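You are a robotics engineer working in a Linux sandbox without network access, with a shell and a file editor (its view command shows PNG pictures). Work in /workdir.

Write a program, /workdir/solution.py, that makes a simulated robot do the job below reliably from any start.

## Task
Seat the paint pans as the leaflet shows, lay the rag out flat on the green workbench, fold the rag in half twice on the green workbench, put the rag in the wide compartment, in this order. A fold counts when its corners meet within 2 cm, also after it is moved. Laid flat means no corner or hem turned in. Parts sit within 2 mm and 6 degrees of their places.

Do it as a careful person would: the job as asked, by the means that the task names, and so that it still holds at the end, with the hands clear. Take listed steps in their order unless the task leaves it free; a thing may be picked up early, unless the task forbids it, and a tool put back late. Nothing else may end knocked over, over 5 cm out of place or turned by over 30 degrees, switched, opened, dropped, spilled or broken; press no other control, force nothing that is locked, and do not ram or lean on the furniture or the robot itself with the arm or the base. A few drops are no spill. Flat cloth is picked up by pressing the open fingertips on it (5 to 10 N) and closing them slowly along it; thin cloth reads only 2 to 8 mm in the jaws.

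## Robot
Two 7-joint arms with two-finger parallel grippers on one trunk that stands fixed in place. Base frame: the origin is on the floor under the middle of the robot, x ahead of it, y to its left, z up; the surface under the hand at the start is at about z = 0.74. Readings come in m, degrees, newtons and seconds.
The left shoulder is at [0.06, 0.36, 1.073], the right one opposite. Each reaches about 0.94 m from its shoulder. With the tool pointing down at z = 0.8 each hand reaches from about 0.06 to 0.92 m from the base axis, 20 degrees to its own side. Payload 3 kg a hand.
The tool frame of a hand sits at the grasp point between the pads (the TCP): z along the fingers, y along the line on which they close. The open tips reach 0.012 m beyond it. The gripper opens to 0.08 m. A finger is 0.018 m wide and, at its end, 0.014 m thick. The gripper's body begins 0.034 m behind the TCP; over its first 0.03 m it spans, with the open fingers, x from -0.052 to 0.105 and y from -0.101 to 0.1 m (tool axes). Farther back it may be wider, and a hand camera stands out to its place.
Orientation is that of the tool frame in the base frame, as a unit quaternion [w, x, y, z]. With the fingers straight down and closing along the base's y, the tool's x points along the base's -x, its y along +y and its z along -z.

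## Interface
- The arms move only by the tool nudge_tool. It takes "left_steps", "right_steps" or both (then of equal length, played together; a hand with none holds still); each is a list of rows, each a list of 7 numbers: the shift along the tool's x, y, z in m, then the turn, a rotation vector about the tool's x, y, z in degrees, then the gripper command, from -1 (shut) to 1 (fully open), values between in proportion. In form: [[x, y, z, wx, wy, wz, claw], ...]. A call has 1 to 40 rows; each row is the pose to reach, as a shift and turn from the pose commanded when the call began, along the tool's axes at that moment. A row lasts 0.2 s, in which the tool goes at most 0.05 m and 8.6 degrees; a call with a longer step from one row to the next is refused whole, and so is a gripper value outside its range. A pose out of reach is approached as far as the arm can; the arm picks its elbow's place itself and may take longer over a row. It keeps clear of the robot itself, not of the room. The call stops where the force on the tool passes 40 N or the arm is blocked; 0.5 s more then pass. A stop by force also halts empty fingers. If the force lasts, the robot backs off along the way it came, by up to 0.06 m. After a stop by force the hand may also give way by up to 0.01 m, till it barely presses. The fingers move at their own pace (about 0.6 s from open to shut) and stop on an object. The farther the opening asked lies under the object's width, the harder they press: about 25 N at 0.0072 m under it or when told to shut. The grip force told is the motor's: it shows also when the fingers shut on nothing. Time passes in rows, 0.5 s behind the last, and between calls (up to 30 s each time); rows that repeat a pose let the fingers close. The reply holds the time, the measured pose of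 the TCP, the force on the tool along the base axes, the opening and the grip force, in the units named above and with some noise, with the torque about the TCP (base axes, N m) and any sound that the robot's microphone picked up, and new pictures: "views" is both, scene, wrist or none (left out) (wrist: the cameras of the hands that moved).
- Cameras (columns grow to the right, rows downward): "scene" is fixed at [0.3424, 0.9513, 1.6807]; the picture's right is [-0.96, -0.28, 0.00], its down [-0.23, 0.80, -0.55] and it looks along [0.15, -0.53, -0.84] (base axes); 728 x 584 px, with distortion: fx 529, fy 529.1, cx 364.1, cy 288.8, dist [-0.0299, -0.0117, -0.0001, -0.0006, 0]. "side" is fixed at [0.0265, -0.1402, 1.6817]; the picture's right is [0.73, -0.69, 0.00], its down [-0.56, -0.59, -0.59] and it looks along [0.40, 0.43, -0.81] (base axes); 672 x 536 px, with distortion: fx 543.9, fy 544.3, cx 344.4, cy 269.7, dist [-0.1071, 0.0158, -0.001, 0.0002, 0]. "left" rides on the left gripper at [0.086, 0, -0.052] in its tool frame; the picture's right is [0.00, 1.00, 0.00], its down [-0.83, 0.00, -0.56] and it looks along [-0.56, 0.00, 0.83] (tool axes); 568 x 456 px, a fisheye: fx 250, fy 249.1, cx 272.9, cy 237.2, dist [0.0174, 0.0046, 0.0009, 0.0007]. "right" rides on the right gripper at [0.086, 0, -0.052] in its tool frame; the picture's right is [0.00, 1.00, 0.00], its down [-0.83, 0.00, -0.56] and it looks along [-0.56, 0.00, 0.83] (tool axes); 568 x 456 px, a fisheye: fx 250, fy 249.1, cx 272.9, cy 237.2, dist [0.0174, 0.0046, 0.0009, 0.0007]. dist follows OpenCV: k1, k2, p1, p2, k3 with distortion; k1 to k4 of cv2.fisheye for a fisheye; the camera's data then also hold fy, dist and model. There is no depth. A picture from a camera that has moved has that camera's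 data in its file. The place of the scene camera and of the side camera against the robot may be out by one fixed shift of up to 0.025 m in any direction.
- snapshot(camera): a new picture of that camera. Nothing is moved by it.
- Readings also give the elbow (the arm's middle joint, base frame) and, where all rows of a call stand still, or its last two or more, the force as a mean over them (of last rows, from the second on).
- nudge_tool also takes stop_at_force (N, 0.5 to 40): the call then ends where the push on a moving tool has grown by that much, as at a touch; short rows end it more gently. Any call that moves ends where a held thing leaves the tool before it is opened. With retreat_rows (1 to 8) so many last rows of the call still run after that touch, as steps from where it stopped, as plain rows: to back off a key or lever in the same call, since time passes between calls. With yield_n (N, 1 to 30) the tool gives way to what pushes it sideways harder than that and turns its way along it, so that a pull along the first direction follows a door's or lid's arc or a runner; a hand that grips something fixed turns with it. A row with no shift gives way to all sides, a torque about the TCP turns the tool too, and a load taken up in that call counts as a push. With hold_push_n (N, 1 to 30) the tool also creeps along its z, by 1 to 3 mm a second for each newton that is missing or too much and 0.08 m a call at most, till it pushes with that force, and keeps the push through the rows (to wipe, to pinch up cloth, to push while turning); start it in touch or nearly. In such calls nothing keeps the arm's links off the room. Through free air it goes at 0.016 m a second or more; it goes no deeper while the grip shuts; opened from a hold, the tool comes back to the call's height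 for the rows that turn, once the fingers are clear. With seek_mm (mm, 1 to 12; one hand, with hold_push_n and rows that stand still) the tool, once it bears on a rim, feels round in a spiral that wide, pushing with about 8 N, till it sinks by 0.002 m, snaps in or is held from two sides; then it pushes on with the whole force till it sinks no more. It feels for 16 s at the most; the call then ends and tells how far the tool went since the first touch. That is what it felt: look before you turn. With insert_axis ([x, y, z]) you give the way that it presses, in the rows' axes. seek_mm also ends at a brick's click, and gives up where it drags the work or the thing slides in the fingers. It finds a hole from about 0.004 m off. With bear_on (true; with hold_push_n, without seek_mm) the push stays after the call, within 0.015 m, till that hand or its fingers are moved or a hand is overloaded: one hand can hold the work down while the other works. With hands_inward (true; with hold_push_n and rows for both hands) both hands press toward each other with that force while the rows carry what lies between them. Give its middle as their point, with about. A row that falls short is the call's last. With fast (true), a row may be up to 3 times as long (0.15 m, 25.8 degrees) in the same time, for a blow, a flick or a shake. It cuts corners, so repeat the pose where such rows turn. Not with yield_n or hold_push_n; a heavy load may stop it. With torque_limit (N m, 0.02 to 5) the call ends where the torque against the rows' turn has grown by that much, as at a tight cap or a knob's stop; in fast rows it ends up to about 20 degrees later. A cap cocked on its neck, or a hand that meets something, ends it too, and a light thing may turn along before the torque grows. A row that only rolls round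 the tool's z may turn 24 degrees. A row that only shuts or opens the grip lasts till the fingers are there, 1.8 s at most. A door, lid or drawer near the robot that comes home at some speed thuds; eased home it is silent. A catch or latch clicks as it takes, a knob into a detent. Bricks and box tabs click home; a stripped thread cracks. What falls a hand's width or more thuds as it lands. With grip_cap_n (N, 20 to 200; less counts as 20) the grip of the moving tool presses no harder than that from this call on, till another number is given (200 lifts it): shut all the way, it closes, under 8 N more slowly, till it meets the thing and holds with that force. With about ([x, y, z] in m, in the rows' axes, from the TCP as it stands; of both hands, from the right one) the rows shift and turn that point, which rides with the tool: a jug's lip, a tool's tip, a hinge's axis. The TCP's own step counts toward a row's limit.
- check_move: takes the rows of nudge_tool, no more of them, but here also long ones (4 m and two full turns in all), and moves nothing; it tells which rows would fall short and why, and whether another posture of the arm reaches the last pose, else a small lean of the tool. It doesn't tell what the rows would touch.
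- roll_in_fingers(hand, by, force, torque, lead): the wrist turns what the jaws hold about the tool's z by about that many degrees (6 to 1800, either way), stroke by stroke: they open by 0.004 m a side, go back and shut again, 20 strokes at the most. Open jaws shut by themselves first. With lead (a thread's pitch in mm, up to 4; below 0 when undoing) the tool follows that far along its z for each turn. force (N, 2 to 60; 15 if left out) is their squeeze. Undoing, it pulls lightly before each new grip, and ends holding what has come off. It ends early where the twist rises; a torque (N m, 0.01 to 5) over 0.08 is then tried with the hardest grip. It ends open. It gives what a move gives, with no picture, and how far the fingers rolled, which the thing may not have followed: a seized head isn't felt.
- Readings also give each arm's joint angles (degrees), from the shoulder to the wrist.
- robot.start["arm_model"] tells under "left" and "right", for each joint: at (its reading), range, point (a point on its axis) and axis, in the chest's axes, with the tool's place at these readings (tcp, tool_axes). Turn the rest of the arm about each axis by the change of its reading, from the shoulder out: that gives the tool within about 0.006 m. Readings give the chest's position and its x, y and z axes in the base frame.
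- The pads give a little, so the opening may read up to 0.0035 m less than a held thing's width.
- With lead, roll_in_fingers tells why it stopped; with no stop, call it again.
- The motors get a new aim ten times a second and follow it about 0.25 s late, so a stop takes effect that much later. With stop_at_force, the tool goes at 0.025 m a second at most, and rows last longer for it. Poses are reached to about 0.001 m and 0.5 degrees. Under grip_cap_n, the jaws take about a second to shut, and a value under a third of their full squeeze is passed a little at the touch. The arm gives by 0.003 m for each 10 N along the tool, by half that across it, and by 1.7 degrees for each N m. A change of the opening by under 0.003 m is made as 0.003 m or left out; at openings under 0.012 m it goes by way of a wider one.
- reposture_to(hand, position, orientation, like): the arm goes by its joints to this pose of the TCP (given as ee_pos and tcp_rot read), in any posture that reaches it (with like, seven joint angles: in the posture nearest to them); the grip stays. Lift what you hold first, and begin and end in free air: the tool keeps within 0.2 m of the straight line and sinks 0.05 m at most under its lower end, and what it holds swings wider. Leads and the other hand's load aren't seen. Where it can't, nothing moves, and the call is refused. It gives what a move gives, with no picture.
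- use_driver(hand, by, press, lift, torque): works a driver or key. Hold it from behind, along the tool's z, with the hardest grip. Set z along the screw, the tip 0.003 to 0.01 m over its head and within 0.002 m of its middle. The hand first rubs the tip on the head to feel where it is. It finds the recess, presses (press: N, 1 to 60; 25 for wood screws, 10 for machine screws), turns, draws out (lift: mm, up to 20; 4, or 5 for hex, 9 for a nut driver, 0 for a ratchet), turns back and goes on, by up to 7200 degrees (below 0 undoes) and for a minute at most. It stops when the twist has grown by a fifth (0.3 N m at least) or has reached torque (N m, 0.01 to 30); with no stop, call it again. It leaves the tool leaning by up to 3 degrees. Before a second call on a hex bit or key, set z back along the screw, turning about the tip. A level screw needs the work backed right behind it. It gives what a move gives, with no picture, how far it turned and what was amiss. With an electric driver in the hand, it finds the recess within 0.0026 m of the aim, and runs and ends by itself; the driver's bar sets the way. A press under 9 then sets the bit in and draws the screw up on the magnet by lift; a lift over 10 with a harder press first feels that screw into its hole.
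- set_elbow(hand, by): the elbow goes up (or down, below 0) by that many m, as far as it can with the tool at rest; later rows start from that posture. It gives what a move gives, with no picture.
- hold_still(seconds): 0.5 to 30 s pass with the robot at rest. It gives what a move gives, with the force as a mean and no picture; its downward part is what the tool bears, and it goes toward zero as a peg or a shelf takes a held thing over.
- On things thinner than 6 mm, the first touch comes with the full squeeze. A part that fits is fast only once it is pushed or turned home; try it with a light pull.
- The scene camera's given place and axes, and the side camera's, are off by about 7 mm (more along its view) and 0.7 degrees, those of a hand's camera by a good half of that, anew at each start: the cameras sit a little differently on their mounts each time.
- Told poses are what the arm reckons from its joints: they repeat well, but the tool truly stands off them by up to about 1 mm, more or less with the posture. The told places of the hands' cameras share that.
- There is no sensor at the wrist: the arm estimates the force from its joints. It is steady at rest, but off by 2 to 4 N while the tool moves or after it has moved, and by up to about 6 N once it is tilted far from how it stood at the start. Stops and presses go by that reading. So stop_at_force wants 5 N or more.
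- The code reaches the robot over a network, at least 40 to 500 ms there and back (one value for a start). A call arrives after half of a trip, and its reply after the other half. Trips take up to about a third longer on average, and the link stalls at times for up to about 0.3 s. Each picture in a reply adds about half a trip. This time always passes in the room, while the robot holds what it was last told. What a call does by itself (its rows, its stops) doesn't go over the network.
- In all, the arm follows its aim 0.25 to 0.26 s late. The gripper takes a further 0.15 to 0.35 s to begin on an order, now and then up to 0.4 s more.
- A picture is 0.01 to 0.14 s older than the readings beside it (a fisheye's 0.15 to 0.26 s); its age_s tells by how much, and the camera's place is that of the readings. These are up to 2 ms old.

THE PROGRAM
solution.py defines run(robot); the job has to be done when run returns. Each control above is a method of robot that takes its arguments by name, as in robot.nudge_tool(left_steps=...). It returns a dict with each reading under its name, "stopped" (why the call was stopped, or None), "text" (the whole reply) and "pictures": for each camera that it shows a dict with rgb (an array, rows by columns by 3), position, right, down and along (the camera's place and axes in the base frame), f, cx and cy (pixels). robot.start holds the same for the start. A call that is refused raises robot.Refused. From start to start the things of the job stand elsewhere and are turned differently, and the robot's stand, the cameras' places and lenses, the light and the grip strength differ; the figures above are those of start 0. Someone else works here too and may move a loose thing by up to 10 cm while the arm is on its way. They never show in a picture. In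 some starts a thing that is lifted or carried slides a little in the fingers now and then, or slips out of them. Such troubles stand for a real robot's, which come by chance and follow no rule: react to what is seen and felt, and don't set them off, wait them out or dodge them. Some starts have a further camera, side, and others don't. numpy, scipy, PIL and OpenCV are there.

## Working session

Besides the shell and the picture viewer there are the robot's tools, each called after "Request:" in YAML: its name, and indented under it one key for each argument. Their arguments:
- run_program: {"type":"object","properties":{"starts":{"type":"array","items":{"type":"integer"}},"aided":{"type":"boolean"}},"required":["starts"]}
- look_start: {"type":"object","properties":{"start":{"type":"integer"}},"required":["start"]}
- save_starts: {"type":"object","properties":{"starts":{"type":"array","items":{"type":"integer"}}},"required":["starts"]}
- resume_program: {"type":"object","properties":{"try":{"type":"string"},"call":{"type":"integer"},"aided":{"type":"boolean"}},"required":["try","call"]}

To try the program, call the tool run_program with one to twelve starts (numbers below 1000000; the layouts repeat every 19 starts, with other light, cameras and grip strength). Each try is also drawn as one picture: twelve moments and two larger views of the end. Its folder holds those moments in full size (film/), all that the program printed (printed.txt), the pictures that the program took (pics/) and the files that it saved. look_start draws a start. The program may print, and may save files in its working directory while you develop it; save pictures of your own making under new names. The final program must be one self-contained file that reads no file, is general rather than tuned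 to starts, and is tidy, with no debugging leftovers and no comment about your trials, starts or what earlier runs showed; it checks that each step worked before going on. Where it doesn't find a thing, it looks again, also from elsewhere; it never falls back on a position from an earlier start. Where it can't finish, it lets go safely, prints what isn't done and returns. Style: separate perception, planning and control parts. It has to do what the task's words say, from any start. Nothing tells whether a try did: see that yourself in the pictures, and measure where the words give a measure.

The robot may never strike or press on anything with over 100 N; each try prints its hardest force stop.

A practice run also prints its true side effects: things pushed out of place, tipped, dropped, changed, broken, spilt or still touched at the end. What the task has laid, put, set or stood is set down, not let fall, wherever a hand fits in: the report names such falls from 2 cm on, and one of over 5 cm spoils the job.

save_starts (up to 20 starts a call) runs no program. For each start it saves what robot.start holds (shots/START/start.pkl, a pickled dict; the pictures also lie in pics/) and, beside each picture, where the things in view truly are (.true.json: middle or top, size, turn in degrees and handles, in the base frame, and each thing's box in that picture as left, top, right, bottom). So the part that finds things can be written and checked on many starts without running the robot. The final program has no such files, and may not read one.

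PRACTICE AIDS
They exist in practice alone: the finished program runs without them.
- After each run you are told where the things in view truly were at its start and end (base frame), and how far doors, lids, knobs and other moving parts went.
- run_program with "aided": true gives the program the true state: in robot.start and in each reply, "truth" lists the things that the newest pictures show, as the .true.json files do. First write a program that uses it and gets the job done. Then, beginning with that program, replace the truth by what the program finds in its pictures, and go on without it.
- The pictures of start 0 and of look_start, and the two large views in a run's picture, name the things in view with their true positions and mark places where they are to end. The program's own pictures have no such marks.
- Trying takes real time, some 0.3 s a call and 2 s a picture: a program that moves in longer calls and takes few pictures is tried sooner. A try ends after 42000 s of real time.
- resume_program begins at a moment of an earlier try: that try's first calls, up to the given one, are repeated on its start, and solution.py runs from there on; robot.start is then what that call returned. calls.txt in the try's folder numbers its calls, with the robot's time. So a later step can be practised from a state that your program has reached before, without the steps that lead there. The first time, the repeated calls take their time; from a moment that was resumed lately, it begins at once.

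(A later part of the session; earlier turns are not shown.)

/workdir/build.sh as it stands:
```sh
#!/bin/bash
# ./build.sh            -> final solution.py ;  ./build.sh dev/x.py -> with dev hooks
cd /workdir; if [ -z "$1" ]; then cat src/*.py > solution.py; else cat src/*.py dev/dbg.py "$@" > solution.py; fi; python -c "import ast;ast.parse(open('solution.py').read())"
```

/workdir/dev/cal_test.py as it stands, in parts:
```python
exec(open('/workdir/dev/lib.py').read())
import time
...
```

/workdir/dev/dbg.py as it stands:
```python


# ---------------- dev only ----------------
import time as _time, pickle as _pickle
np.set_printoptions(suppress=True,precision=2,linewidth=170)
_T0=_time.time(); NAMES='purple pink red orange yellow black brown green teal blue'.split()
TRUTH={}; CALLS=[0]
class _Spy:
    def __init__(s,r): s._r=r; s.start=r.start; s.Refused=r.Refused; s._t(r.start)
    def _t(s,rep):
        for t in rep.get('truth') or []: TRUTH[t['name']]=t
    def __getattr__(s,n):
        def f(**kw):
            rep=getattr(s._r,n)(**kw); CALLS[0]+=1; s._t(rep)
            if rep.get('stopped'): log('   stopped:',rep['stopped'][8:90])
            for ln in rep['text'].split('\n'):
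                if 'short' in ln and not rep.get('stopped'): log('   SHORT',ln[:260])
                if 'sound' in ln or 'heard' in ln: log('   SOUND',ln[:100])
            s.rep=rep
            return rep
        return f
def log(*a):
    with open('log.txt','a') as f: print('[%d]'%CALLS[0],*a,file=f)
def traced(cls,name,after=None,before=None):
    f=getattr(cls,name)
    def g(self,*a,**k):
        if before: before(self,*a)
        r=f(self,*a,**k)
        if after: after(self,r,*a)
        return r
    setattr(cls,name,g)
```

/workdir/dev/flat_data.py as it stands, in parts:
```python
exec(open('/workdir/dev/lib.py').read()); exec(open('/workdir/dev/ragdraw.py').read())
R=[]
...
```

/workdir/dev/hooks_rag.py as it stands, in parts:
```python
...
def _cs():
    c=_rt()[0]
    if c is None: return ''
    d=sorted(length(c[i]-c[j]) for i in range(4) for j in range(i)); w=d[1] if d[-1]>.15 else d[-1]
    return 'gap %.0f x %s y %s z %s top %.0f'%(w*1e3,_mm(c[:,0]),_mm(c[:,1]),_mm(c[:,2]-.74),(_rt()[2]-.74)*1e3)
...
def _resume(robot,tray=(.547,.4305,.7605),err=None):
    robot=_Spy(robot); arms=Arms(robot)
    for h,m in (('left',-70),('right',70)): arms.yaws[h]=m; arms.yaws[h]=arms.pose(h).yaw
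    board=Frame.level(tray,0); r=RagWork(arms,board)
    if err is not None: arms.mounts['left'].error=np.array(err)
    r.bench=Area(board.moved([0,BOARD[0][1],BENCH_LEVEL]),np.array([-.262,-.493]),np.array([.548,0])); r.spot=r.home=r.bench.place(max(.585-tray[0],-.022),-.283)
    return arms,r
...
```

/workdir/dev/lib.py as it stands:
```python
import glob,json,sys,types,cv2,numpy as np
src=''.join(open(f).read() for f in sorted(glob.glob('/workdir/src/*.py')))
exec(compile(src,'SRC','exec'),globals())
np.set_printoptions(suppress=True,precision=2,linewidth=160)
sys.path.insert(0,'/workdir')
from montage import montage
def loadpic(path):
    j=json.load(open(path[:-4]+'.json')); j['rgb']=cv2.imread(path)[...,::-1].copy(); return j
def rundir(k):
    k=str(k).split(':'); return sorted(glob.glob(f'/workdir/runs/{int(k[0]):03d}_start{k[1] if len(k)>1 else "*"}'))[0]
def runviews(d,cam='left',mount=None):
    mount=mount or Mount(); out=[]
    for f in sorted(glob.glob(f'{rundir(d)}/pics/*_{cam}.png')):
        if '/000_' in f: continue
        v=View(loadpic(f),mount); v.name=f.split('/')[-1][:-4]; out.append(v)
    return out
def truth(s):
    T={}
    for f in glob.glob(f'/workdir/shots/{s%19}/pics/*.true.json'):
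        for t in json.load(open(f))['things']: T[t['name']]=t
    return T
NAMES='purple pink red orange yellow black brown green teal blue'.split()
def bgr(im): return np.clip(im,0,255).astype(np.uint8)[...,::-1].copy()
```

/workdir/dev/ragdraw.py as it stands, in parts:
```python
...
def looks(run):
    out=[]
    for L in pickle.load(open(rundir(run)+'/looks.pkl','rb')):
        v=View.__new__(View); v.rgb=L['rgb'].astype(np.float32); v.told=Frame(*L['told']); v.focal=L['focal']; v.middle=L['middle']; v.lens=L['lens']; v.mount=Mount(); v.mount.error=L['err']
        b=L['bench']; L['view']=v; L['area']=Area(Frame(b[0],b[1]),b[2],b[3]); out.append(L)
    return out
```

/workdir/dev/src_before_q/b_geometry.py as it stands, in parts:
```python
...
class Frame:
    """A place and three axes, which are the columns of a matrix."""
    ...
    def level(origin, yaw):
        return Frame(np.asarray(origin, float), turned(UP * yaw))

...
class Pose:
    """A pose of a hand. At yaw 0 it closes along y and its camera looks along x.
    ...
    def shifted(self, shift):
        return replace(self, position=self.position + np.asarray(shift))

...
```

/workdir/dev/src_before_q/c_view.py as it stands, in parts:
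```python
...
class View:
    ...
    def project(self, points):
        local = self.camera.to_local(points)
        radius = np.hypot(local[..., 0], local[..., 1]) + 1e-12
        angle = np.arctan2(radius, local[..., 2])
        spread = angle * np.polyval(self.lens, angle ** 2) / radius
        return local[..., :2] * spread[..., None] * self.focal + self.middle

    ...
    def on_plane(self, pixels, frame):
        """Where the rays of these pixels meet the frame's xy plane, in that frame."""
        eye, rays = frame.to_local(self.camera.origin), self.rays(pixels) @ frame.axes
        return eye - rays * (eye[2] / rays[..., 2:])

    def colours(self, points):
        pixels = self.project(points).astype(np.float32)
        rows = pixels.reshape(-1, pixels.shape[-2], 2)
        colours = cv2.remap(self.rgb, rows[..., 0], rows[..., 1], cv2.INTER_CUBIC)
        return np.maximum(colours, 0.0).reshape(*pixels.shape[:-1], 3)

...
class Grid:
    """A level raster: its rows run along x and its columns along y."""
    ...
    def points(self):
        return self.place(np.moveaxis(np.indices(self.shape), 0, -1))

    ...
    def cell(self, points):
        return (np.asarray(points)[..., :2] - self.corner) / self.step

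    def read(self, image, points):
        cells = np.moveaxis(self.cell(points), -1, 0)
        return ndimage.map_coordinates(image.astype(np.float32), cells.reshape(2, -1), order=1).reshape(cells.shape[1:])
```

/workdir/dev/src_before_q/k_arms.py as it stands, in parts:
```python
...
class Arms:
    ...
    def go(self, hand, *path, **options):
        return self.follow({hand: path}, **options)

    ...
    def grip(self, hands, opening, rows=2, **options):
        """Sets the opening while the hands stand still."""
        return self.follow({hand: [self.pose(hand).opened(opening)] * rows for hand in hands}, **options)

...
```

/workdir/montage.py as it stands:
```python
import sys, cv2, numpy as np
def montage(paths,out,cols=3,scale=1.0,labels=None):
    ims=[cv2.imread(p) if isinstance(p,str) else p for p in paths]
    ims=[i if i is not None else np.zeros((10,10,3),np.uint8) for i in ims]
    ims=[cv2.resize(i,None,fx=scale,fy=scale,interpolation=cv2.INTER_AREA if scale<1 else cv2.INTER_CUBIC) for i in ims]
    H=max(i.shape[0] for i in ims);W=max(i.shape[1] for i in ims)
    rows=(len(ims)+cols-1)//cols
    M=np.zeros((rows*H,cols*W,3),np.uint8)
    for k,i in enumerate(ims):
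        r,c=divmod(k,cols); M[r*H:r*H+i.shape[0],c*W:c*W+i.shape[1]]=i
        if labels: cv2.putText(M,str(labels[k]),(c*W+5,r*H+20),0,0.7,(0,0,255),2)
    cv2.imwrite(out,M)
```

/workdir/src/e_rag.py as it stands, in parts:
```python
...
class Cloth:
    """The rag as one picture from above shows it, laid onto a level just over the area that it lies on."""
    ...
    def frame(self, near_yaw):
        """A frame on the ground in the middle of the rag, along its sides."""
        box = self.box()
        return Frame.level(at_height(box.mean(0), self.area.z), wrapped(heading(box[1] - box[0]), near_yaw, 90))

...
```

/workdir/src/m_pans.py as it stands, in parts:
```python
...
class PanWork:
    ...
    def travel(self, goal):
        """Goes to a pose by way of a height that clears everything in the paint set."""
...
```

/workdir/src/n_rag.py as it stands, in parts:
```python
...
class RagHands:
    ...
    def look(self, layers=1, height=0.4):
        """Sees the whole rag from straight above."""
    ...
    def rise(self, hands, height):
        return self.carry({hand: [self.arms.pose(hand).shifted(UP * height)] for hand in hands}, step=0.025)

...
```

```bash
cd /workdir && for s in 0 8; do echo "--- $s"; grep -v "changed by as much" runs/048_start$s/log.txt | grep -n "" | grep -E "==|take|slide|L2|L4|stopped|FAILED|arc|SHORT" | cut -c1-210 | head -60; done
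```

```text
--- 0
12:[63] == flat [-1. -0.]
14:[75] look 4 L2 size 0.51 [157 318 157 315]  gap 8 x [616 614 609 610] y [-144  171  174 -142] z [6 2 1 1] top 15 t 199
15:[75]   slide [565 172] [473  93] -1
17:[86] look 5 L2 size 0.45 [156 284 156 284] cut gap 14 x [521 522 518 516] y [-223   93   95 -215] z [  0   2   1 -11] top 14 t 225
18:[91]   take True right [ 475 -194] yaw -0.0 w 2.8
19:[93]   arc far 92 span 316 gap 26 x [519 524 519 514] y [-210   89   92 -224] z [34  2  1 13] top 34
20:[98] look 6 L4 size 0.25 [149 154 159 154]  gap 21 x [518 523 518 518] y [124 126 128 113] z [10  2  1 15] top 22 t 258
21:[101]   slide [450  42] [ 409 -121] -138
22:[108] look 7 L4 size 0.23 [157 133 130 154] cut gap 25 x [414 412 417 406] y [-228 -231 -229 -220] z [ 5 -4 -6 14] top 22 t 286
23:[115]   take False left [ 411 -194] yaw 1.4 w 79.4
24:[118] look 8 L4 size 0.21 [156  66 180 155] cut gap 46 x [413 412 417 401] y [-238 -239 -233 -209] z [-15 -21 -24  12] top 24 t 315
25:[118]   slide [ 408 -138] [ 409 -121] -0
26:[125] look 9 L4 size 0.23 [156 133 129 157] cut gap 43 x [414 414 419 401] y [-228 -231 -227 -193] z [ 2 -4 -7 10] top 23 t 332
27:[132]   take False left [ 412 -194] yaw 1.4 w 80.1
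28:[135] look 10 L4 size 0.21 [155  73 173 154] cut gap 57 x [419 416 421 407] y [-237 -236 -233 -193] z [-14 -20 -20  16] top 26 t 362
29:[135]   slide [ 409 -135] [ 409 -121] -3
30:[142] look 11 L4 size 0.22 [155 127 129 154] cut gap 55 x [413 411 416 404] y [-231 -231 -228 -182] z [ -2  -8 -12  16] top 21 t 379
31:[142] == SETBACK the folded rag could not be taken up
57:[249]    SHORT right hand out of reach, approached as far as the arm can: row 4 (row 4: the arm would meet the other arm; short by 0.02 m and 1.0 degrees)
58:[250]    SHORT right hand out of reach, approached as far as the arm can: row 2 (row 2: the arm would meet the other arm; short by 0.004 m and 2.0 degrees)
59:[251]    SHORT left hand out of reach, approached as far as the arm can: row 1 (row 1: the arm would meet the other arm; short by 0.014 m and 3.0 degrees)
60:[251]    SHORT right hand out of reach, approached as far as the arm can: row 1 (row 1: the arm would meet the other arm; short by 0.007 m and 4.0 degrees)
80:[343]   slide [610  13] [563  49] 91
82:[352]   slide [564  52] [534 -28] 46
84:[370] == flat [1. 0.]
86:[382] look 28 L2 size 0.51 [156 319 158 315]  gap 22 x [558 577 562 556] y [-141 -132  175  171] z [18 12  1 11] top 18 t 1074
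87:[382]   slide [603 174] [473  93] -0
88:[391] look 29 L2 size 0.45 [156 277 155 282] cut gap 20 x [426 443 434 427] y [-223 -213   94   91] z [ 3  4  1 11] top 15 t 1096
89:[396]   take True right [ 475 -194] yaw 0.2 w 2.8
90:[398]   arc far 91 span 317 gap 16 x [427 441 431 424] y [-221 -215   89   86] z [28 23  1 11] top 30
91:[403] look 30 L4 size 0.25 [154 158 156 161]  gap 17 x [430 436 433 424] y [124 112 125 124] z [5 7 1 4] top 21 t 1129
92:[406]   slide [501  42] [ 409 -121] 138
93:[414] look 31 L4 size 0.23 [156 138 131 158] cut gap 19 x [405 411 401 407] y [-230 -218 -228 -234] z [ 3  6 -7  1] top 20 t 1158
94:[419]   take True left [ 407 -194] yaw -1.5 w 5.3
95:[426] == stowed 32 L4 size 0.16 [133  97 158 118]  gap 18 x [492 499 500 496] y [729 733 721 729] z [17 17 30 19] top 51 
96:[426] == SETBACK the rag does not lie folded in the compartment
97:[440] == UNFINISHED the rag was not found on the workbench
--- 8
16:[75]   slide [607 -32] [485 -56] -44
18:[91] == flat [ 1. -0.]
20:[103] look 6 L2 size 0.51 [313 158 320 160]  gap 9 x [552 552 561 557] y [ 123 -191 -192  119] z [3 2 1 1] top 17 t 300
21:[103]   slide [602 123] [425  43] 0
22:[112] look 7 L2 size 0.45 [159 283 154 284] cut gap 11 x [376 376 386 381] y [  44 -269 -269   40] z [ 3 -4 -8  1] top 17 t 324
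23:[117]   take True right [ 426 -244] yaw -0.0 w 2.6
24:[119]   arc far 39 span 316 gap 9 x [374 381 388 379] y [  38 -275 -274   35] z [ 3 21 15  1] top 28
25:[121]    SHORT right hand out of reach, approached as far as the arm can: row 1 (row 1: joint 1, 2 at its end (1 is at the shoulder); short by 0.005 m and 0.0 degrees)
27:[126] look 8 L4 size 0.25 [157 157 157 155]  gap 15 x [374 379 387 379] y [38 39 34 35] z [ 3  4 10  1] top 34 t 364
28:[129]   slide [454 -39] [ 360 -171] 134
29:[137] look 9 L4 size 0.23 [154 139 130 159] cut gap 20 x [358 354 352 356] y [-280 -279 -269 -275] z [-6  2 10 -8] top 31 t 394
30:[140]    SHORT left hand out of reach, approached as far as the arm can: row 7 (row 7: the arm is stretched; short by 0.011 m and 0.0 degrees)
31:[141]    SHORT left hand out of reach, approached as far as the arm can: row 12 (row 12: the arm is stretched; short by 0.006 m and 0.0 degrees)
32:[141]   take False left [ 360 -244] yaw -0.8 w 80.0
33:[144] look 10 L4 size 0.23 [154 138 132 160] cut gap 29 x [359 354 352 356] y [-271 -279 -269 -263] z [-11   2  11 -17] top 31 t 416
34:[147]    SHORT left hand out of reach, approached as far as the arm can: row 8 (row 8: the arm is stretched; short by 0.011 m and 0.0 degrees)
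35:[148]    SHORT left hand out of reach, approached as far as the arm can: row 13 (row 13: the arm is stretched; short by 0.006 m and 0.0 degrees)
36:[148]   take False left [ 360 -244] yaw -0.8 w 80.0
37:[151] look 11 L4 size 0.23 [155 138 131 160] cut gap 33 x [359 354 352 356] y [-270 -279 -269 -257] z [-13   3  11 -20] top 31 t 439
38:[154]    SHORT left hand out of reach, approached as far as the arm can: row 7 (row 7: the arm is stretched; short by 0.011 m and 0.0 degrees)
39:[155]    SHORT left hand out of reach, approached as far as the arm can: row 12 (row 12: the arm is stretched; short by 0.005 m and 0.0 degrees)
40:[155]   take False left [ 360 -244] yaw -0.8 w 80.0
41:[158] look 12 L4 size 0.23 [156 139 129 159] cut gap 36 x [360 357 354 357] y [-269 -273 -269 -257] z [-17  -3  13 -21] top 31 t 461
42:[161]    SHORT left hand out of reach, approached as far as the arm can: row 6 (row 6: the arm is stretched; short by 0.011 m and 0.0 degrees)
43:[162]    SHORT left hand out of reach, approached as far as the arm can: row 12 (row 12: the arm is stretched; short by 0.007 m and 0.0 degrees)
44:[162]   take False left [ 361 -244] yaw -0.3 w 80.0
45:[165] look 13 L4 size 0.23 [156 139 126 160] cut gap 39 x [359 356 354 356] y [-270 -268 -269 -260] z [-20 -12  17 -21] top 30 t 482
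46:[165] == SETBACK the folded rag could not be taken up
49:[171]    SHORT left hand out of reach, approached as far as the arm can: row 15 (row 15: the arm would meet the other arm; short by 0.029 m and 0.0 degrees)
50:[171]    SHORT right hand out of reach, approached as far as the arm can: row 15 (row 15: the arm would meet the other arm; short by 0.011 m and 0.0 degrees)
51:[171] APPROACH FAILED [('left', '[ 291 -171  760] y-0', '[ 272 -172  851] y-1'), ('right', '[ 432 -174  760] y179', '[ 439 -174  839] y179')]
53:[173]    SHORT left hand out of reach, approached as far as the arm can: row 1 (row 1: the arm would meet the other arm; short by 0.011 m and 0.0 degrees)
72:[252]   slide [550 -29] [515  -2] 88
74:[261]   slide [517  -2] [485 -56] 45
76:[277] == flat [-1.  0.]
78:[289] look 23 L2 size 0.51 [160 313 158 314]  gap 24 x [610 599 617 614] y [ 129 -172 -188  122] z [1 1 2 8] top 13 t 845
79:[289]   slide [566 127] [425  43] -0
80:[298] look 24 L2 size 0.45 [160 280 157 283] cut gap 23 x [469 462 474 474] y [  44 -251 -270   38] z [  1 -11  -8   9] top 12 t 868
81:[303]   take True right [ 426 -244] yaw 0.2 w 2.6
82:[305]   arc far 39 span 314 gap 25 x [472 455 469 476] y [  38 -268 -278   31] z [ 1  3 21 10] top 30
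83:[310] look 25 L4 size 0.25 [153 153 159 159]  gap 33 x [472 457 469 476] y [56 34 61 52] z [ 1 20  6  5] top 29 t 903
84:[313]   slide [399 -22] [ 360 -171] -137
85:[320] look 26 L4 size 0.23 [157 136 129 155] cut gap 35 x [361 355 366 355] y [-278 -252 -280 -278] z [-3 20  4  4] top 21 t 932
86:[323]    SHORT left hand out of reach, approached as far as the arm can: row 5 (row 5: the arm is stretched; short by 0.011 m and 0.0 degrees)
87:[324]    SHORT left hand out of reach, approached as far as the arm can: row 12 (row 12: the arm is stretched; short by 0.009 m and 0.0 degrees)
88:[324]   take False left [ 362 -244] yaw 0.9 w 80.0
89:[327] look 27 L4 size 0.21 [159 528 747 156] cut gap 47 x [359 351 361 353] y [-267 -275 -282 -274] z [-36  10 -26 -14] top 18 t 953
90:[327]   slide [ 357 -185] [ 360 -171] 1
91:[334] look 28 L4 size 0.23 [159 133 126 156] cut gap 41 x [364 355 365 358] y [-280 -259 -283 -269] z [-14  20  -1   3] top 20 t 971
92:[337]    SHORT left hand out of reach, approached as far as the arm can: row 4 (row 4: the arm is stretched; short by 0.011 m and 0.0 degrees)
93:[338]    SHORT left hand out of reach, approached as far as the arm can: row 12 (row 12: the arm is stretched; short by 0.01 m and 0.0 degrees)
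94:[338]   take False left [ 364 -244] yaw 0.9 w 80.0
95:[341] look 29 L4 size 0.20 [178 160 162 172] cut gap 51 x [365 348 366 359] y [-259 -283 -275 -271] z [-53 -11 -52 -36] top 18 t 993
96:[341]   slide [ 360 -205] [ 360 -171] -2
97:[348] look 30 L4 size 0.23 [157 132 135 160] cut gap 47 x [363 347 360 357] y [-277 -245 -285 -267] z [-12  19   5   7] top 19 t 1012
98:[348] == SETBACK the folded rag could not be taken up
101:[354]    SHORT left hand out of reach, approached as far as the arm can: row 15 (row 15: the arm would meet the other arm; short by 0.033 m and 0.0 degrees)
102:[354] APPROACH FAILED [('left', '[ 290 -171  760] y0', '[ 268 -171  855] y1'), ('right', '[ 432 -169  760] y182', '[ 432 -168  829] y182')]
104:[356]    SHORT left hand out of reach, approached as far as the arm can: row 1 (row 1: the arm would meet the other arm; short by 0.011 m and 0.0 degrees)
105:[356]    SHORT right hand out of reach, approached as far as the arm can: row 1 (row 1: the arm would meet the other arm; short by 0.011 m and 0.0 degrees)
```

```bash
cd /workdir && for s in 3 5 9 12 14 17 26 32; do echo "--- $s"; grep -v "changed by as much" runs/048_start$s/log.txt | grep -E "==|take|L2|L4|FLAT" | grep -v "cut gap.*top.*XX" | cut -c1-170 | sed 's/size //; s/  */ /g' | head -24; done
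```

```text
--- 3
[48] look 2 L1 0.97 [313 304 315 305] open 0.96 0.757 ears FLAT [1 1 5 3] t 121
[48] == flat [1. 0.]
[60] look 3 L2 0.49 [310 157 312 154] gap 18 x [555 557 559 552] y [-140 175 168 -139] z [ 1 1 17 5] top 18 t 155
[69] look 4 L2 0.44 [279 158 282 155] cut gap 17 x [380 381 384 376] y [-219 93 87 -220] z [-6 1 17 1] top 19 t 177
[74] take True right [ 423 -195] yaw -0.5 w 2.7
[81] look 5 L4 0.24 [162 151 140 159] gap 25 x [384 380 377 374] y [106 88 82 101] z [5 1 2 1] top 32 t 210
[81] == SETBACK the second fold is not true
[302] look 21 L1 1.01 [318 313 314 314] open 1.0 0.749 ears FLAT [2 4 7 4] t 824
[302] == flat [1. 0.]
[314] look 22 L2 0.51 [158 317 158 318] gap 7 x [558 551 551 556] y [ 172 173 -139 -138] z [ 2 1 12 8] top 12 t 860
[323] look 23 L2 0.45 [278 156 277 156] cut gap 7 x [383 376 376 381] y [ 88 90 -222 -220] z [ 2 1 2 -1] top 12 t 882
[328] take True right [ 422 -195] yaw -0.3 w 2.7
[335] look 24 L4 0.25 [157 159 156 153] gap 17 x [383 376 378 381] y [121 123 121 109] z [1 1 4 9] top 17 t 915
[346] look 25 L4 0.23 [156 135 134 156] cut gap 18 x [354 358 358 365] y [-224 -228 -227 -217] z [-5 -7 -1 6] top 16 t 944
[351] take True left [ 358 -195] yaw -0.5 w 7.8
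[358] == stowed 26 L4 0.18 [161 104 156 122] gap 9 x [449 445 444 450] y [720 724 725 728] z [23 24 20 18] top 35 
[358] == SETBACK the rag does not lie folded in the compartment
[366] == UNFINISHED the rag lies out of reach
--- 5
[71] look 4 L1 0.99 [314 312 313 312] open 0.98 0.747 ears FLAT [2 3 4 1] t 182
[71] == flat [ 1. -0.]
[83] look 5 L2 0.50 [316 157 318 152] gap 5 x [559 554 549 554] y [275 274 -42 -41] z [1 1 2 1] top 17 t 214
[92] look 6 L2 0.45 [282 156 285 154] cut gap 5 x [433 428 424 428] y [ 195 194 -119 -118] z [ 1 1 -6 -7] top 16 t 234
[97] take True right [473 -95] yaw -0.4 w 2.9
[104] look 7 L4 0.24 [154 160 154 154] gap 9 x [432 427 428 432] y [216 217 215 210] z [1 2 4 6] top 27 t 265
[115] look 8 L4 0.23 [155 134 130 160] cut gap 11 x [400 404 404 404] y [-128 -131 -130 -124] z [-4 -4 1 4] top 25 t 293
[120] take True left [407 -95] yaw -1.0 w 7.7
[127] == stowed 9 L4 0.23 [119 145 158 153] gap 12 x [495 490 488 489] y [816 821 822 824] z [22 19 17 16] top 45 
[127] == SETBACK the rag does not lie folded in the compartment
[141] == UNFINISHED the rag was not found on the workbench
--- 9
[165] look 10 L1 1.00 [314 313 311 324] open 1.0 0.748 ears FLAT [2 4 6 7] t 512
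[165] == flat [-1. 0.]
[177] look 11 L2 0.50 [155 316 154 320] gap 11 x [601 610 611 616] y [231 226 -87 -83] z [5 1 1 3] top 15 t 553
[188] look 12 L2 0.45 [281 156 287 155] cut gap 12 x [463 472 468 473] y [ 146 140 -171 -169] z [ 5 1 -9 -1] top 10 t 582
[193] take True right [ 424 -145] yaw -0.1 w 2.9
[200] look 13 L4 0.25 [156 156 159 158] gap 10 x [466 474 469 472] y [140 135 136 138] z [3 1 5 3] top 18 t 619
[210] look 14 L4 0.23 [157 132 132 159] cut gap 12 x [367 358 362 361] y [-179 -179 -177 -181] z [ -3 -11 0 -3] top 17 t 649
[215] take True left [ 358 -145] yaw 0.5 w 6.5
[222] == stowed 15 L4 0.18 [118 153 104 165] gap 16 x [460 453 446 450] y [781 775 787 785] z [20 22 16 18] top 35 
[222] == SETBACK the rag does not lie folded in the compartment
[238] == UNFINISHED the rag was not found on the workbench
--- 12
[302] look 21 L1 0.98 [315 314 313 306] open 0.98 0.754 ears FLAT [5 3 5 2] t 851
[302] == flat [ 1. -0.]
[314] look 22 L2 0.49 [152 318 160 315] gap 19 x [554 556 554 562] y [-44 -43 274 262] z [ 2 1 5 18] top 18 t 886
[325] look 23 L2 0.44 [280 155 282 151] cut gap 20 x [377 379 380 389] y [-123 -121 193 182] z [-5 -6 5 19] top 19 t 914
[330] take True right [423 -95] yaw -0.2 w 2.7
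[337] look 24 L4 0.25 [152 157 155 160] gap 14 x [378 380 382 385] y [220 216 224 222] z [15 16 5 10] top 18 t 948
[348] look 25 L4 0.23 [155 133 132 155] cut gap 16 x [361 361 354 353] y [-128 -124 -129 -126] z [13 15 1 8] top 18 t 977
[353] take True left [356 -95] yaw -0.2 w 6.6
[360] == stowed 26 L4 0.17 [149 95 156 119] gap 19 x [444 444 452 448] y [822 824 817 815] z [23 19 35 30] top 50 
[360] == SETBACK the rag does not lie folded in the compartment
[368] == UNFINISHED the rag lies out of reach
--- 14
[179] look 10 L1 1.00 [320 310 311 317] open 1.0 0.751 ears FLAT [4 5 8 3] t 508
[179] == flat [-1. 0.]
[191] look 11 L2 0.51 [318 156 316 156] gap 7 x [614 608 606 610] y [264 -42 -49 268] z [5 1 1 1] top 14 t 546
[202] look 12 L2 0.45 [282 156 281 156] cut gap 7 x [469 470 469 466] y [ 189 -115 -120 193] z [ 4 -3 -8 1] top 14 t 574
[207] take True right [424 -95] yaw -0.6 w 2.8
[214] look 13 L4 0.25 [155 155 159 152] gap 19 x [472 468 466 468] y [205 198 200 208] z [ 5 17 17 1] top 17 t 607
[224] look 14 L4 0.23 [155 141 129 156] cut gap 29 x [361 359 360 367] y [-129 -122 -121 -122] z [ -1 13 14 -14] top 17 t 636
[229] take True left [365 -95] yaw 1.8 w 7.1
[236] == stowed 15 L4 0.17 [151 121 149 108] gap 24 x [450 450 447 462] y [818 818 821 814] z [25 18 16 33] top 37 
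[236] == SETBACK the rag does not lie folded in the compartment
[244] == UNFINISHED the rag lies out of reach
--- 17
[131] look 8 L1 0.98 [311 316 310 309] open 0.98 0.753 ears FLAT [5 9 5 1] t 364
[131] == flat [-1. 0.]
[147] look 9 L2 0.50 [156 311 155 313] gap 18 x [614 615 617 611] y [-93 222 220 -75] z [1 1 3 3] top 17 t 410
[158] look 10 L2 0.45 [157 282 158 281] cut gap 19 x [567 567 569 563] y [-172 143 140 -154] z [-3 1 3 2] top 16 t 436
[163] take True right [ 525 -144] yaw 0.5 w 2.9
[170] look 11 L4 0.25 [153 150 160 160] gap 24 x [559 568 570 559] y [148 143 140 136] z [23 1 3 17] top 41 t 470
[180] look 12 L4 0.23 [158 144 120 154] cut gap 30 x [464 456 451 458] y [-173 -173 -174 -165] z [21 -8 -5 16] top 31 t 498
[185] take True left [ 462 -144] yaw 4.3 w 4.7
[192] == stowed 13 L4 0.23 [159 169 125 142] gap 23 x [545 552 544 550] y [784 765 767 786] z [16 25 24 16] top 49 
[192] == SETBACK the rag does not lie folded in the compartment
[206] == UNFINISHED the rag was not found on the workbench
--- 26
[106] look 6 L1 1.00 [318 314 315 317] open 1.0 0.747 ears FLAT [2 4 4 2] t 261
[106] == flat [1. 0.]
[118] look 7 L2 0.51 [158 314 158 316] gap 8 x [556 554 562 561] y [-141 174 175 -139] z [6 1 1 3] top 15 t 297
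[127] look 8 L2 0.45 [157 281 158 282] cut gap 9 x [424 425 434 429] y [-223 92 93 -221] z [-1 1 1 -3] top 16 t 318
[132] take True right [ 475 -195] yaw 0.1 w 2.6
[139] look 9 L4 0.25 [157 157 156 156] gap 13 x [425 423 432 429] y [101 100 101 90] z [3 1 1 6] top 31 t 350
[150] look 10 L4 0.23 [155 125 137 158] cut gap 18 x [399 402 395 411] y [-233 -233 -228 -223] z [-6 -9 -6 0] top 24 t 378
[155] take True left [ 405 -195] yaw -1.4 w 4.6
[162] == stowed 11 L4 0.23 [137 152 149 138] gap 17 x [483 486 489 493] y [723 722 711 727] z [18 20 21 18] top 46 
[162] == SETBACK the rag does not lie folded in the compartment
[176] == UNFINISHED the rag was not found on the workbench
--- 32
[97] look 5 L1 1.00 [313 319 317 315] open 1.0 0.748 ears FLAT [3 3 5 4] t 262
[97] == flat [ 1. -0.]
[109] look 6 L2 0.50 [319 156 318 156] gap 6 x [555 553 549 549] y [-95 221 224 -93] z [1 1 2 1] top 15 t 296
[118] look 7 L2 0.45 [285 157 286 156] cut gap 5 x [381 380 376 378] y [-166 144 147 -163] z [-11 1 2 -10] top 15 t 318
[123] take True right [ 422 -144] yaw -0.7 w 2.7
[130] look 8 L4 0.25 [162 158 156 155] gap 16 x [387 379 376 381] y [161 158 160 155] z [14 1 3 15] top 31 t 350
[141] look 9 L4 0.23 [154 136 130 154] cut gap 21 x [353 359 361 361] y [-173 -175 -180 -172] z [14 -6 -3 15] top 28 t 379
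[146] take True left [ 360 -143] yaw -0.6 w 4.8
[153] == stowed 10 L4 0.17 [113 135 116 151] gap 14 x [442 454 447 449] y [766 762 767 773] z [16 22 19 16] top 41 
[153] == SETBACK the rag does not lie folded in the compartment
[161] == UNFINISHED the rag lies out of reach
```

```bash
cd /workdir && cat > rawlooks.py <<'EOF'
# rawlooks.py cols scale half RUN:START/a,b ... : top-down crops with true corners
exec(open('/workdir/dev/lib.py').read()); exec(open('/workdir/dev/ragdraw.py').read())
ims=[]; half=float(sys.argv[3])
for r in sys.argv[4:]:
    r,_,sel=r.partition('/'); Ls=looks(r)
    for i in map(int,sel.split(',')):
        L=Ls[i]; v=L['view']; T=L['truth'][0]; z=L['area'].z+.002*L['layers']
        c=Cloth(v,L['area'],L['layers'],paleness if 'stow' in L['tag'] else warmth)
        mid=L['area'].frame.origin if 'stow' in L['tag'] else c.middle
        g=Grid(mid,half,z,half/230); im=bgr(v.colours(g.points()))
        P=lambda p: tuple(int(round(v)) for v in g.cell(np.asarray(p))[::-1])
        for k,t in enumerate(T):
            q=v.on_plane(v.project(np.array(t)),Frame.level([0,0,g.z],0))
            cv2.circle(im,P(q),2,(255,0,255),-1)
            if L['layers']<=2: cv2.putText(im,'%d:%d'%(k,round((t[2]-.74)*1e3)),P(q+[.018*(1 if k%2 else -.5),0,0]),0,.45,(255,0,255),1)
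        cv2.putText(im,f'{r}/{i}',(4,18),0,.6,(255,255,255),2); ims.append(im)
montage(ims,'v/a.png',int(sys.argv[1]),float(sys.argv[2]))
EOF
python rawlooks.py 4 1.0 .2 48:3/2,3 48:12/21,22 48:17/8,9 48:0/27,28 48:8/22,23 48:9/10,11
```

```text
(no output)
```

View /workdir/v/a.png

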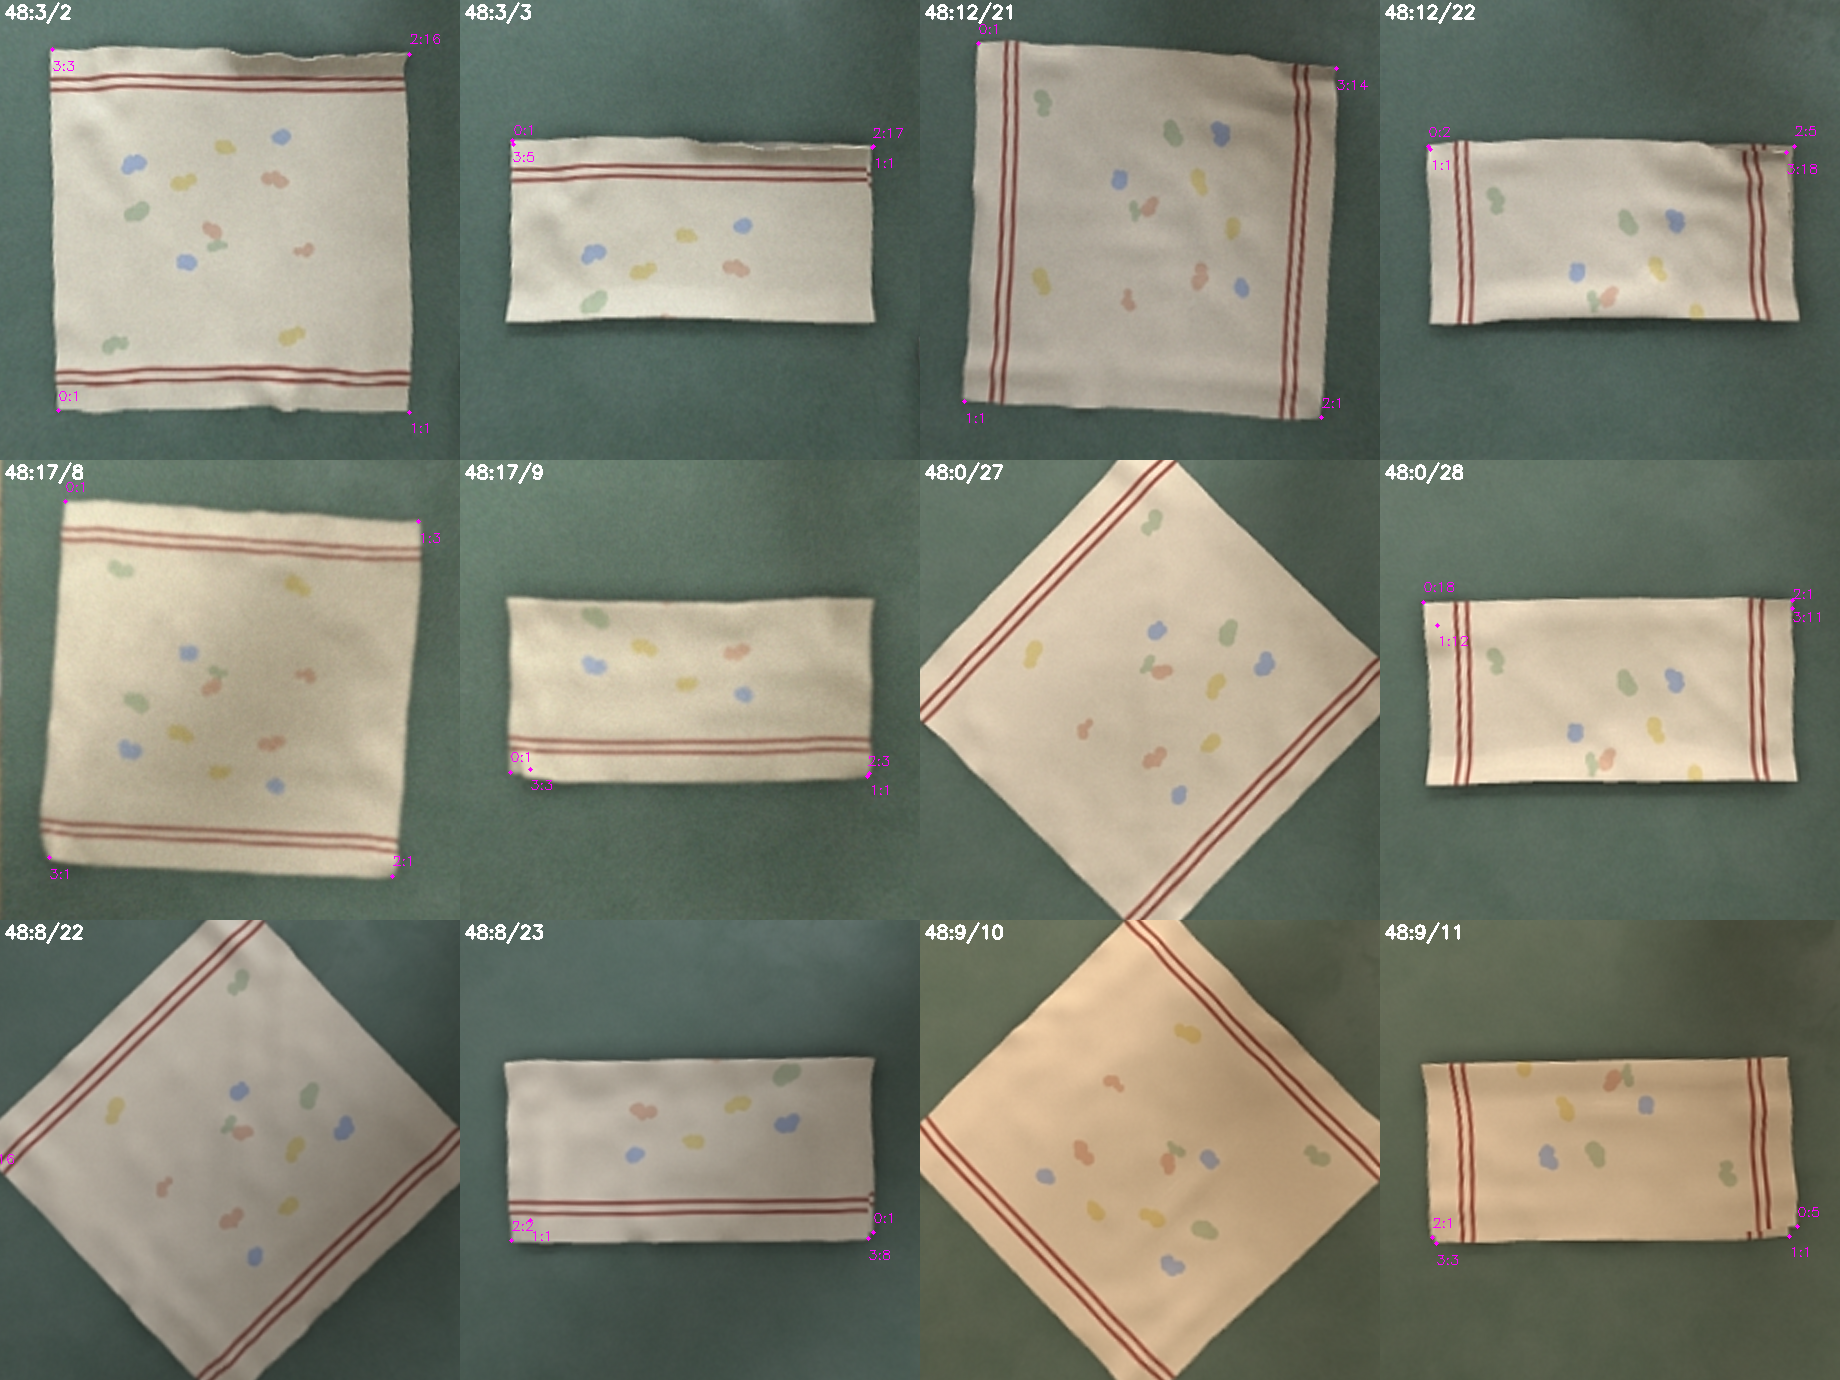

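```bash
cd /workdir && cat > /tmp/seq.py <<'EOF'
exec(open('/workdir/dev/lib.py').read()); exec(open('/workdir/dev/ragdraw.py').read())
import re
for s in sys.argv[1:]:
    Ls=looks(s); log=open(rundir(s)+'/log.txt').read().split('\n'); print('---',s)
    for i,L in enumerate(Ls):
        if L['layers']!=1: continue
        T,op,top=L['truth']
        nxt=Ls[i+1]['call'] if i+1<len(Ls) else 1e9
        acts=[]
        for l in log:
            m=re.match(r'\[(\d+)\]\s+(.*)',l)
            if not m or not L['call']<=int(m[1])<nxt: continue
            t=m[2]
            if t.startswith('plan'): acts.append(t.split()[1])
            elif t.startswith('pinch'): acts.append(('' if 'True' in t else 'MISS ')+' '.join(re.findall(r'c\d@\d+',t)))
            elif t.startswith(('slide','LAY BY','LOST','== flat','APPR')): acts.append(t.split()[0 if t[0]!='=' else 1])
            elif 'force' in t: acts.append('F')
        sides=np.linalg.norm(T-np.roll(T,-1,0),axis=1)
        print(i,'%.2f'%op,'top',round((top-.74)*1e3),'z',*np.round((T[:,2]-.74)*1e3).astype(int),'|',*np.round(sides*1e3).astype(int),'|',*acts)
EOF
python /tmp/seq.py 48:0 48:3 48:12 48:14 48:17
```

```text
--- 48:0
0 0.19 top 63 z 1 2 40 1 | 115 105 169 122 | hem c1@33 c3@5
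1 0.51 top 36 z 4 1 22 7 | 306 209 183 218 | hem c1@38 c0@36
2 0.96 top 14 z 7 1 1 11 | 313 310 307 293 | hem c2@37 c3@34
3 0.98 top 10 z 6 1 1 7 | 315 311 310 308 | flat c2@157 c0@154
12 0.27 top 21 z -2 -8 -12 16 | 6 7 55 53 | stretch c3@96 c3@86 F
13 0.89 top 15 z 6 1 1 1 | 313 293 250 242 | hem c0@33 c1@38
14 0.95 top 19 z 1 1 1 19 | 306 315 276 285 | hem c0@37 c1@39
15 0.91 top 20 z 1 1 1 20 | 310 270 279 286 | hem c0@37 c1@21 LOST LAY LOST
16 0.35 top 30 z 3 12 1 14 | 243 99 150 201 | hem c0@33 c3@27 F
17 0.45 top 33 z 26 6 8 1 | 282 250 285 244 | hem c0@36 c1@24 F
18 0.48 top 29 z 11 6 1 1 | 299 235 276 272 | hem c2@40 c1@19
19 0.86 top 19 z 1 1 1 11 | 288 233 307 302 | hem c3@34 c0@36
20 0.89 top 17 z 1 1 1 6 | 253 279 307 304 | hem c2@36 c3@34
21 0.94 top 20 z 1 1 1 9 | 283 283 294 315 | hem c2@37 c3@34
22 0.95 top 20 z 1 1 1 6 | 284 283 301 317 | hem c2@37 c3@36
23 0.94 top 17 z 1 1 1 5 | 282 283 302 317 | hem c2@37 c3@36
24 0.95 top 25 z 1 1 1 5 | 284 267 293 316 | hem c0@37 c3@37
25 0.96 top 17 z 1 1 5 7 | 287 283 312 307 | slide
26 0.97 top 9 z 1 1 7 5 | 282 283 305 314 | slide
27 1.00 top 8 z 1 1 5 7 | 315 313 312 314 | flat c3@155 c1@157
--- 48:3
0 0.20 top 68 z 4 1 32 1 | 106 98 172 140 | stretch c1@38 c3@45 F
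1 0.66 top 29 z 1 1 1 4 | 313 227 148 219 | hem c1@37 c0@38
2 0.96 top 17 z 1 1 16 3 | 305 307 305 314 | flat c2@152 c0@156
6 0.26 top 32 z 5 1 2 1 | 19 7 19 12 | stretch c1@24 c2@167 F
7 0.35 top 34 z 1 1 1 9 | 277 91 80 261 | hem c0@63 c3@30 F
8 0.46 top 48 z 3 1 1 12 | 295 75 169 235 | hem F c0@35 c3@81
9 0.58 top 24 z 12 2 1 12 | 285 154 302 282 | hem c3@33 c2@44 LOST LAY LOST
10 0.51 top 32 z 2 1 2 14 | 110 92 220 215 | hem APPROACH MISS c3@8 c0@36
11 0.51 top 32 z 2 1 2 14 | 110 92 220 215 | stretch c3@11 c1@23
12 0.47 top 37 z 1 16 3 34 | 190 274 293 254 | hem c3@19 c2@38 LOST LAY LOST
13 0.49 top 34 z 5 1 1 1 | 224 245 151 216 | stretch c3@37 c1@24
14 0.51 top 29 z 4 1 1 2 | 306 259 265 289 | hem c2@25 c1@46 F
15 0.75 top 39 z 1 1 1 1 | 306 201 280 266 | hem c3@35 c0@25 F
16 0.92 top 19 z 1 1 7 1 | 300 313 301 249 | hem c2@36 c1@32
17 0.99 top 9 z 1 1 2 1 | 298 297 301 294 | slide
18 1.00 top 8 z 1 1 3 1 | 310 313 302 296 | slide
19 1.00 top 9 z 1 1 3 1 | 312 312 300 293 | slide
20 0.99 top 9 z 1 1 3 1 | 308 314 295 295 | slide
21 1.00 top 9 z 1 1 3 1 | 312 313 313 307 | flat c0@156 c3@157
27 0.26 top 35 z 23 24 20 18 | 6 4 7 9 |
--- 48:12
0 0.19 top 76 z 5 1 37 1 | 99 88 168 140 | hem c2@40 c3@14
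1 0.45 top 33 z 1 1 1 15 | 142 286 219 293 | hem F MISS c1@39 c2@36
2 0.46 top 33 z 1 1 1 15 | 157 295 219 293 | hem c0@37 c3@13
3 0.39 top 37 z 1 6 1 26 | 217 177 174 278 | hem APPROACH MISS c1@37 c0@34
4 0.39 top 37 z 1 6 1 26 | 217 177 174 278 | hem c0@34 c3@33 F
5 0.40 top 38 z 1 6 1 21 | 210 168 182 271 | hem APPROACH MISS c1@36 c0@35
6 0.40 top 38 z 1 6 1 21 | 210 168 182 271 | hem c0@35 c3@25 F
7 0.36 top 39 z 1 4 1 2 | 214 147 203 271 | hem APPROACH MISS c1@36 c0@39
8 0.36 top 39 z 1 4 1 2 | 214 147 203 271 | hem c0@39 c3@38 F
9 0.35 top 39 z 1 7 1 1 | 214 135 201 274 | hem APPROACH MISS c1@36 c0@48
10 0.35 top 39 z 1 7 1 1 | 214 135 201 274 | hem MISS c1@60 c3@47
11 0.35 top 32 z 1 3 1 1 | 206 140 195 261 | stretch MISS c1@43 c3@65
12 0.35 top 40 z 1 2 1 1 | 208 145 194 271 | stretch c0@55 c3@71 F
13 0.35 top 38 z 4 2 1 16 | 198 128 187 274 | hem c1@36 c3@34
14 0.42 top 32 z 1 1 1 9 | 244 244 246 282 | hem MISS c1@29 c2@27
15 0.42 top 32 z 1 1 1 11 | 242 246 250 279 | hem c1@34 c3@38
16 0.40 top 30 z 1 7 6 1 | 249 238 265 224 | hem c1@40 c2@35 F
17 0.44 top 53 z 4 1 2 34 | 283 247 272 265 | hem c3@47 c2@31 F
18 0.46 top 41 z 2 8 9 22 | 305 274 278 266 | hem c2@32 c1@39 F
19 0.82 top 29 z 6 1 1 19 | 280 232 265 310 | hem c3@31 c0@34
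20 0.96 top 16 z 1 1 1 12 | 315 301 303 295 | hem c2@38 c1@36
21 0.98 top 14 z 1 1 1 14 | 312 311 301 308 | flat c3@151 c0@156
27 0.24 top 50 z 23 19 35 30 | 4 19 7 11 |
--- 48:14
0 0.25 top 59 z 1 12 48 1 | 124 125 139 153 | stretch c1@41 c3@29
1 0.43 top 42 z 1 13 6 3 | 218 244 216 183 | hem c0@14 c3@35 F
2 0.44 top 34 z 1 4 3 1 | 246 266 219 193 | hem c0@14 c3@38 F
3 0.40 top 35 z 4 2 1 2 | 211 234 218 200 | hem c0@11 c3@39 F
4 0.40 top 36 z 10 3 1 1 | 200 236 222 209 | hem c0@16 c3@40 F
5 0.38 top 36 z 1 5 1 1 | 186 212 233 213 | hem c0@9 c3@41 F
6 0.38 top 35 z 2 4 2 3 | 204 207 225 205 | hem c1@36 c3@22 LOST LAY LOST
7 0.41 top 52 z 1 11 18 18 | 205 168 183 215 | hem c3@9 c2@25 F
8 0.92 top 25 z 1 1 5 13 | 266 310 311 291 | hem c3@27 c2@36
9 0.99 top 11 z 1 1 1 10 | 299 311 313 305 | slide F
10 1.00 top 11 z 1 1 1 11 | 304 309 315 306 | flat c0@152 c1@154
16 0.25 top 37 z 25 18 16 33 | 7 5 24 15 |
--- 48:17
0 0.21 top 67 z 3 20 54 1 | 87 106 156 142 | stretch c1@27 c3@37 F
1 0.28 top 54 z 1 9 47 1 | 74 102 248 244 | hem MISS c0@35 c3@35
2 0.28 top 52 z 1 8 42 1 | 72 110 228 245 | hem c2@18 c3@35 F
3 0.38 top 34 z 1 12 11 1 | 156 108 255 225 | hem c2@49 c0@37 F
4 0.50 top 39 z 1 4 5 1 | 141 110 281 286 | hem c3@21 c0@36 F
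5 0.97 top 12 z 1 1 3 1 | 311 304 283 298 | slide
6 0.98 top 11 z 1 1 1 1 | 306 309 281 300 | slide
7 0.94 top 11 z 1 1 2 1 | 311 307 273 286 | hem c1@33 c0@38
8 0.98 top 13 z 1 3 1 1 | 309 310 300 311 | flat c2@154 c3@157
```

```bash
cd /workdir && cat > /tmp/a.py <<'EOF'
exec(open('/workdir/dev/lib.py').read()); exec(open('/workdir/dev/ragdraw.py').read())
for r,i in (('48:3',2),('48:0',3),('48:5',7),('48:32',8)):
    L=looks(r)[i]; print(r,L['call'],np.round(L['truth'][0]*1e3).tolist(),np.round(L['err'],5).tolist(),L['bench'][0])
EOF
python /tmp/a.py; cat dev/t2.py dev/t1.py; grep -n "" runs/048_start3/calls.txt | sed -n 44,52p | cut -c1-150
```

```text
48:3 48 [[773.0, -136.0, 741.0], [774.0, 169.0, 741.0], [467.0, 164.0, 756.0], [459.0, -141.0, 743.0]] [-0.0026, 0.00184, -0.00374, -0.1878, -0.16475, 0.05941] [0.5  0.3  0.74]
48:0 63 [[702.0, -150.0, 746.0], [708.0, 165.0, 741.0], [397.0, 170.0, 741.0], [394.0, -140.0, 747.0]] [-0.0002, -0.00213, 0.00382, -0.07284, -0.12342, -0.16583] [0.55 0.3  0.74]
48:5 104 [[432.0, 216.0, 741.0], [427.0, 217.0, 742.0], [428.0, 215.0, 744.0], [432.0, 210.0, 746.0]] [-0.00364, 0.00716, -0.00212, -0.1609, 0.0427, -0.04961] [0.55 0.4  0.74]
48:32 130 [[387.0, 161.0, 754.0], [379.0, 158.0, 741.0], [376.0, 160.0, 743.0], [381.0, 155.0, 755.0]] [-0.00242, -0.00167, -0.00395, -0.07907, 0.19939, 0.30072] [0.5  0.35 0.74]
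_sl=Arms.go
def _go(s,hand,*p,**k):
    if k.get('hold_push_n')==12:
        s.look('right'); log('  guard',_sp(s.pose('right')),s.reading['right_ft_force'],_cs()); n=len(p)//2
        _sl(s,hand,*p[:n],**k); s.look('right'); log('  half',_cs()); r=_sl(s,hand,*p[n:],**k); s.look('right'); log('  drawn',_cs()); return r
    return _sl(s,hand,*p,**k)
Arms.go=_go
def run(robot):
    arms,r=_resume(robot,(.497,.4805,.7605),[-0.00338,-0.00094,-0.00352,0.16073,0.54307,-0.32803]) if abs(robot.start['clock']-230)<5 else _resume(robot,err=[0.00126,0.00197,0.00478,-0.21003,0.71047,-0.46674])
    for k in range(4):
        c=r.look(); log(_cs())
        if is_flat(c) or not turned_corners(c): break
        r.turn_out(c)
def run(robot):
    arms,r=_resume(robot,err=[-0.00415,-0.0025,0.00272,0.10657,0.02433,-0.22921])
    try:
        strip,way=r.fold_once(r.look(),np.array([-1.,0])); pad,h=r.fold_again(strip,way); r.take_corners(pad,h); r.stow(r.board)
    except Setback: pass
44:44 111.9 s nudge_tool
45:45 115.2 s nudge_tool
46:46 116.6 s nudge_tool
47:47 120.7 s nudge_tool
48:48 120.9 s snapshot
49:49 125.2 s nudge_tool
50:50 127.1 s nudge_tool
51:51 128.3 s nudge_tool
52:52 130.4 s nudge_tool
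```

```bash
cd /workdir && cat > dev/u1.py <<'EOF'
def run(robot):
    arms,r=_resume(robot,(.497,.4305,.7605),[-0.0026, 0.00184, -0.00374, -0.1878, -0.16475, 0.05941])
    def rep(t):
        arms.look('right'); log(t,_cs())
    arms.go('right',Pose(np.array([.33,-.05,.84]),0.,(-15,0)))
    rep('start')
    def tamp(x,y,push,op=0.0,rows=7):
        p=Pose(np.array([x,y,.74+.012+.004]),0.,opening=op)
        r.travel({'left':p.shifted([.03,0,.04])})
        arms.go('left',p.shifted([.03,0,0]),p,step=.01,rest=1)
        arms.grip(['left'],None,rows=rows,hold_push_n=push); rep('pressed')
        r.rise(['left'],.06); arms.grip(['left'],None,rows=4); rep('tamp %.0f %.0f %d'%(x*1e3,y*1e3,push))
    tamp(.468,.152,7)
    tamp(.468,.09,7,.04)
    tamp(.468,.035,7,.02)
    tamp(.468,.152,20,rows=25)
    r.look()
EOF
./build.sh dev/hooks_rag.py dev/u1.py
```

```text
(no output)
```

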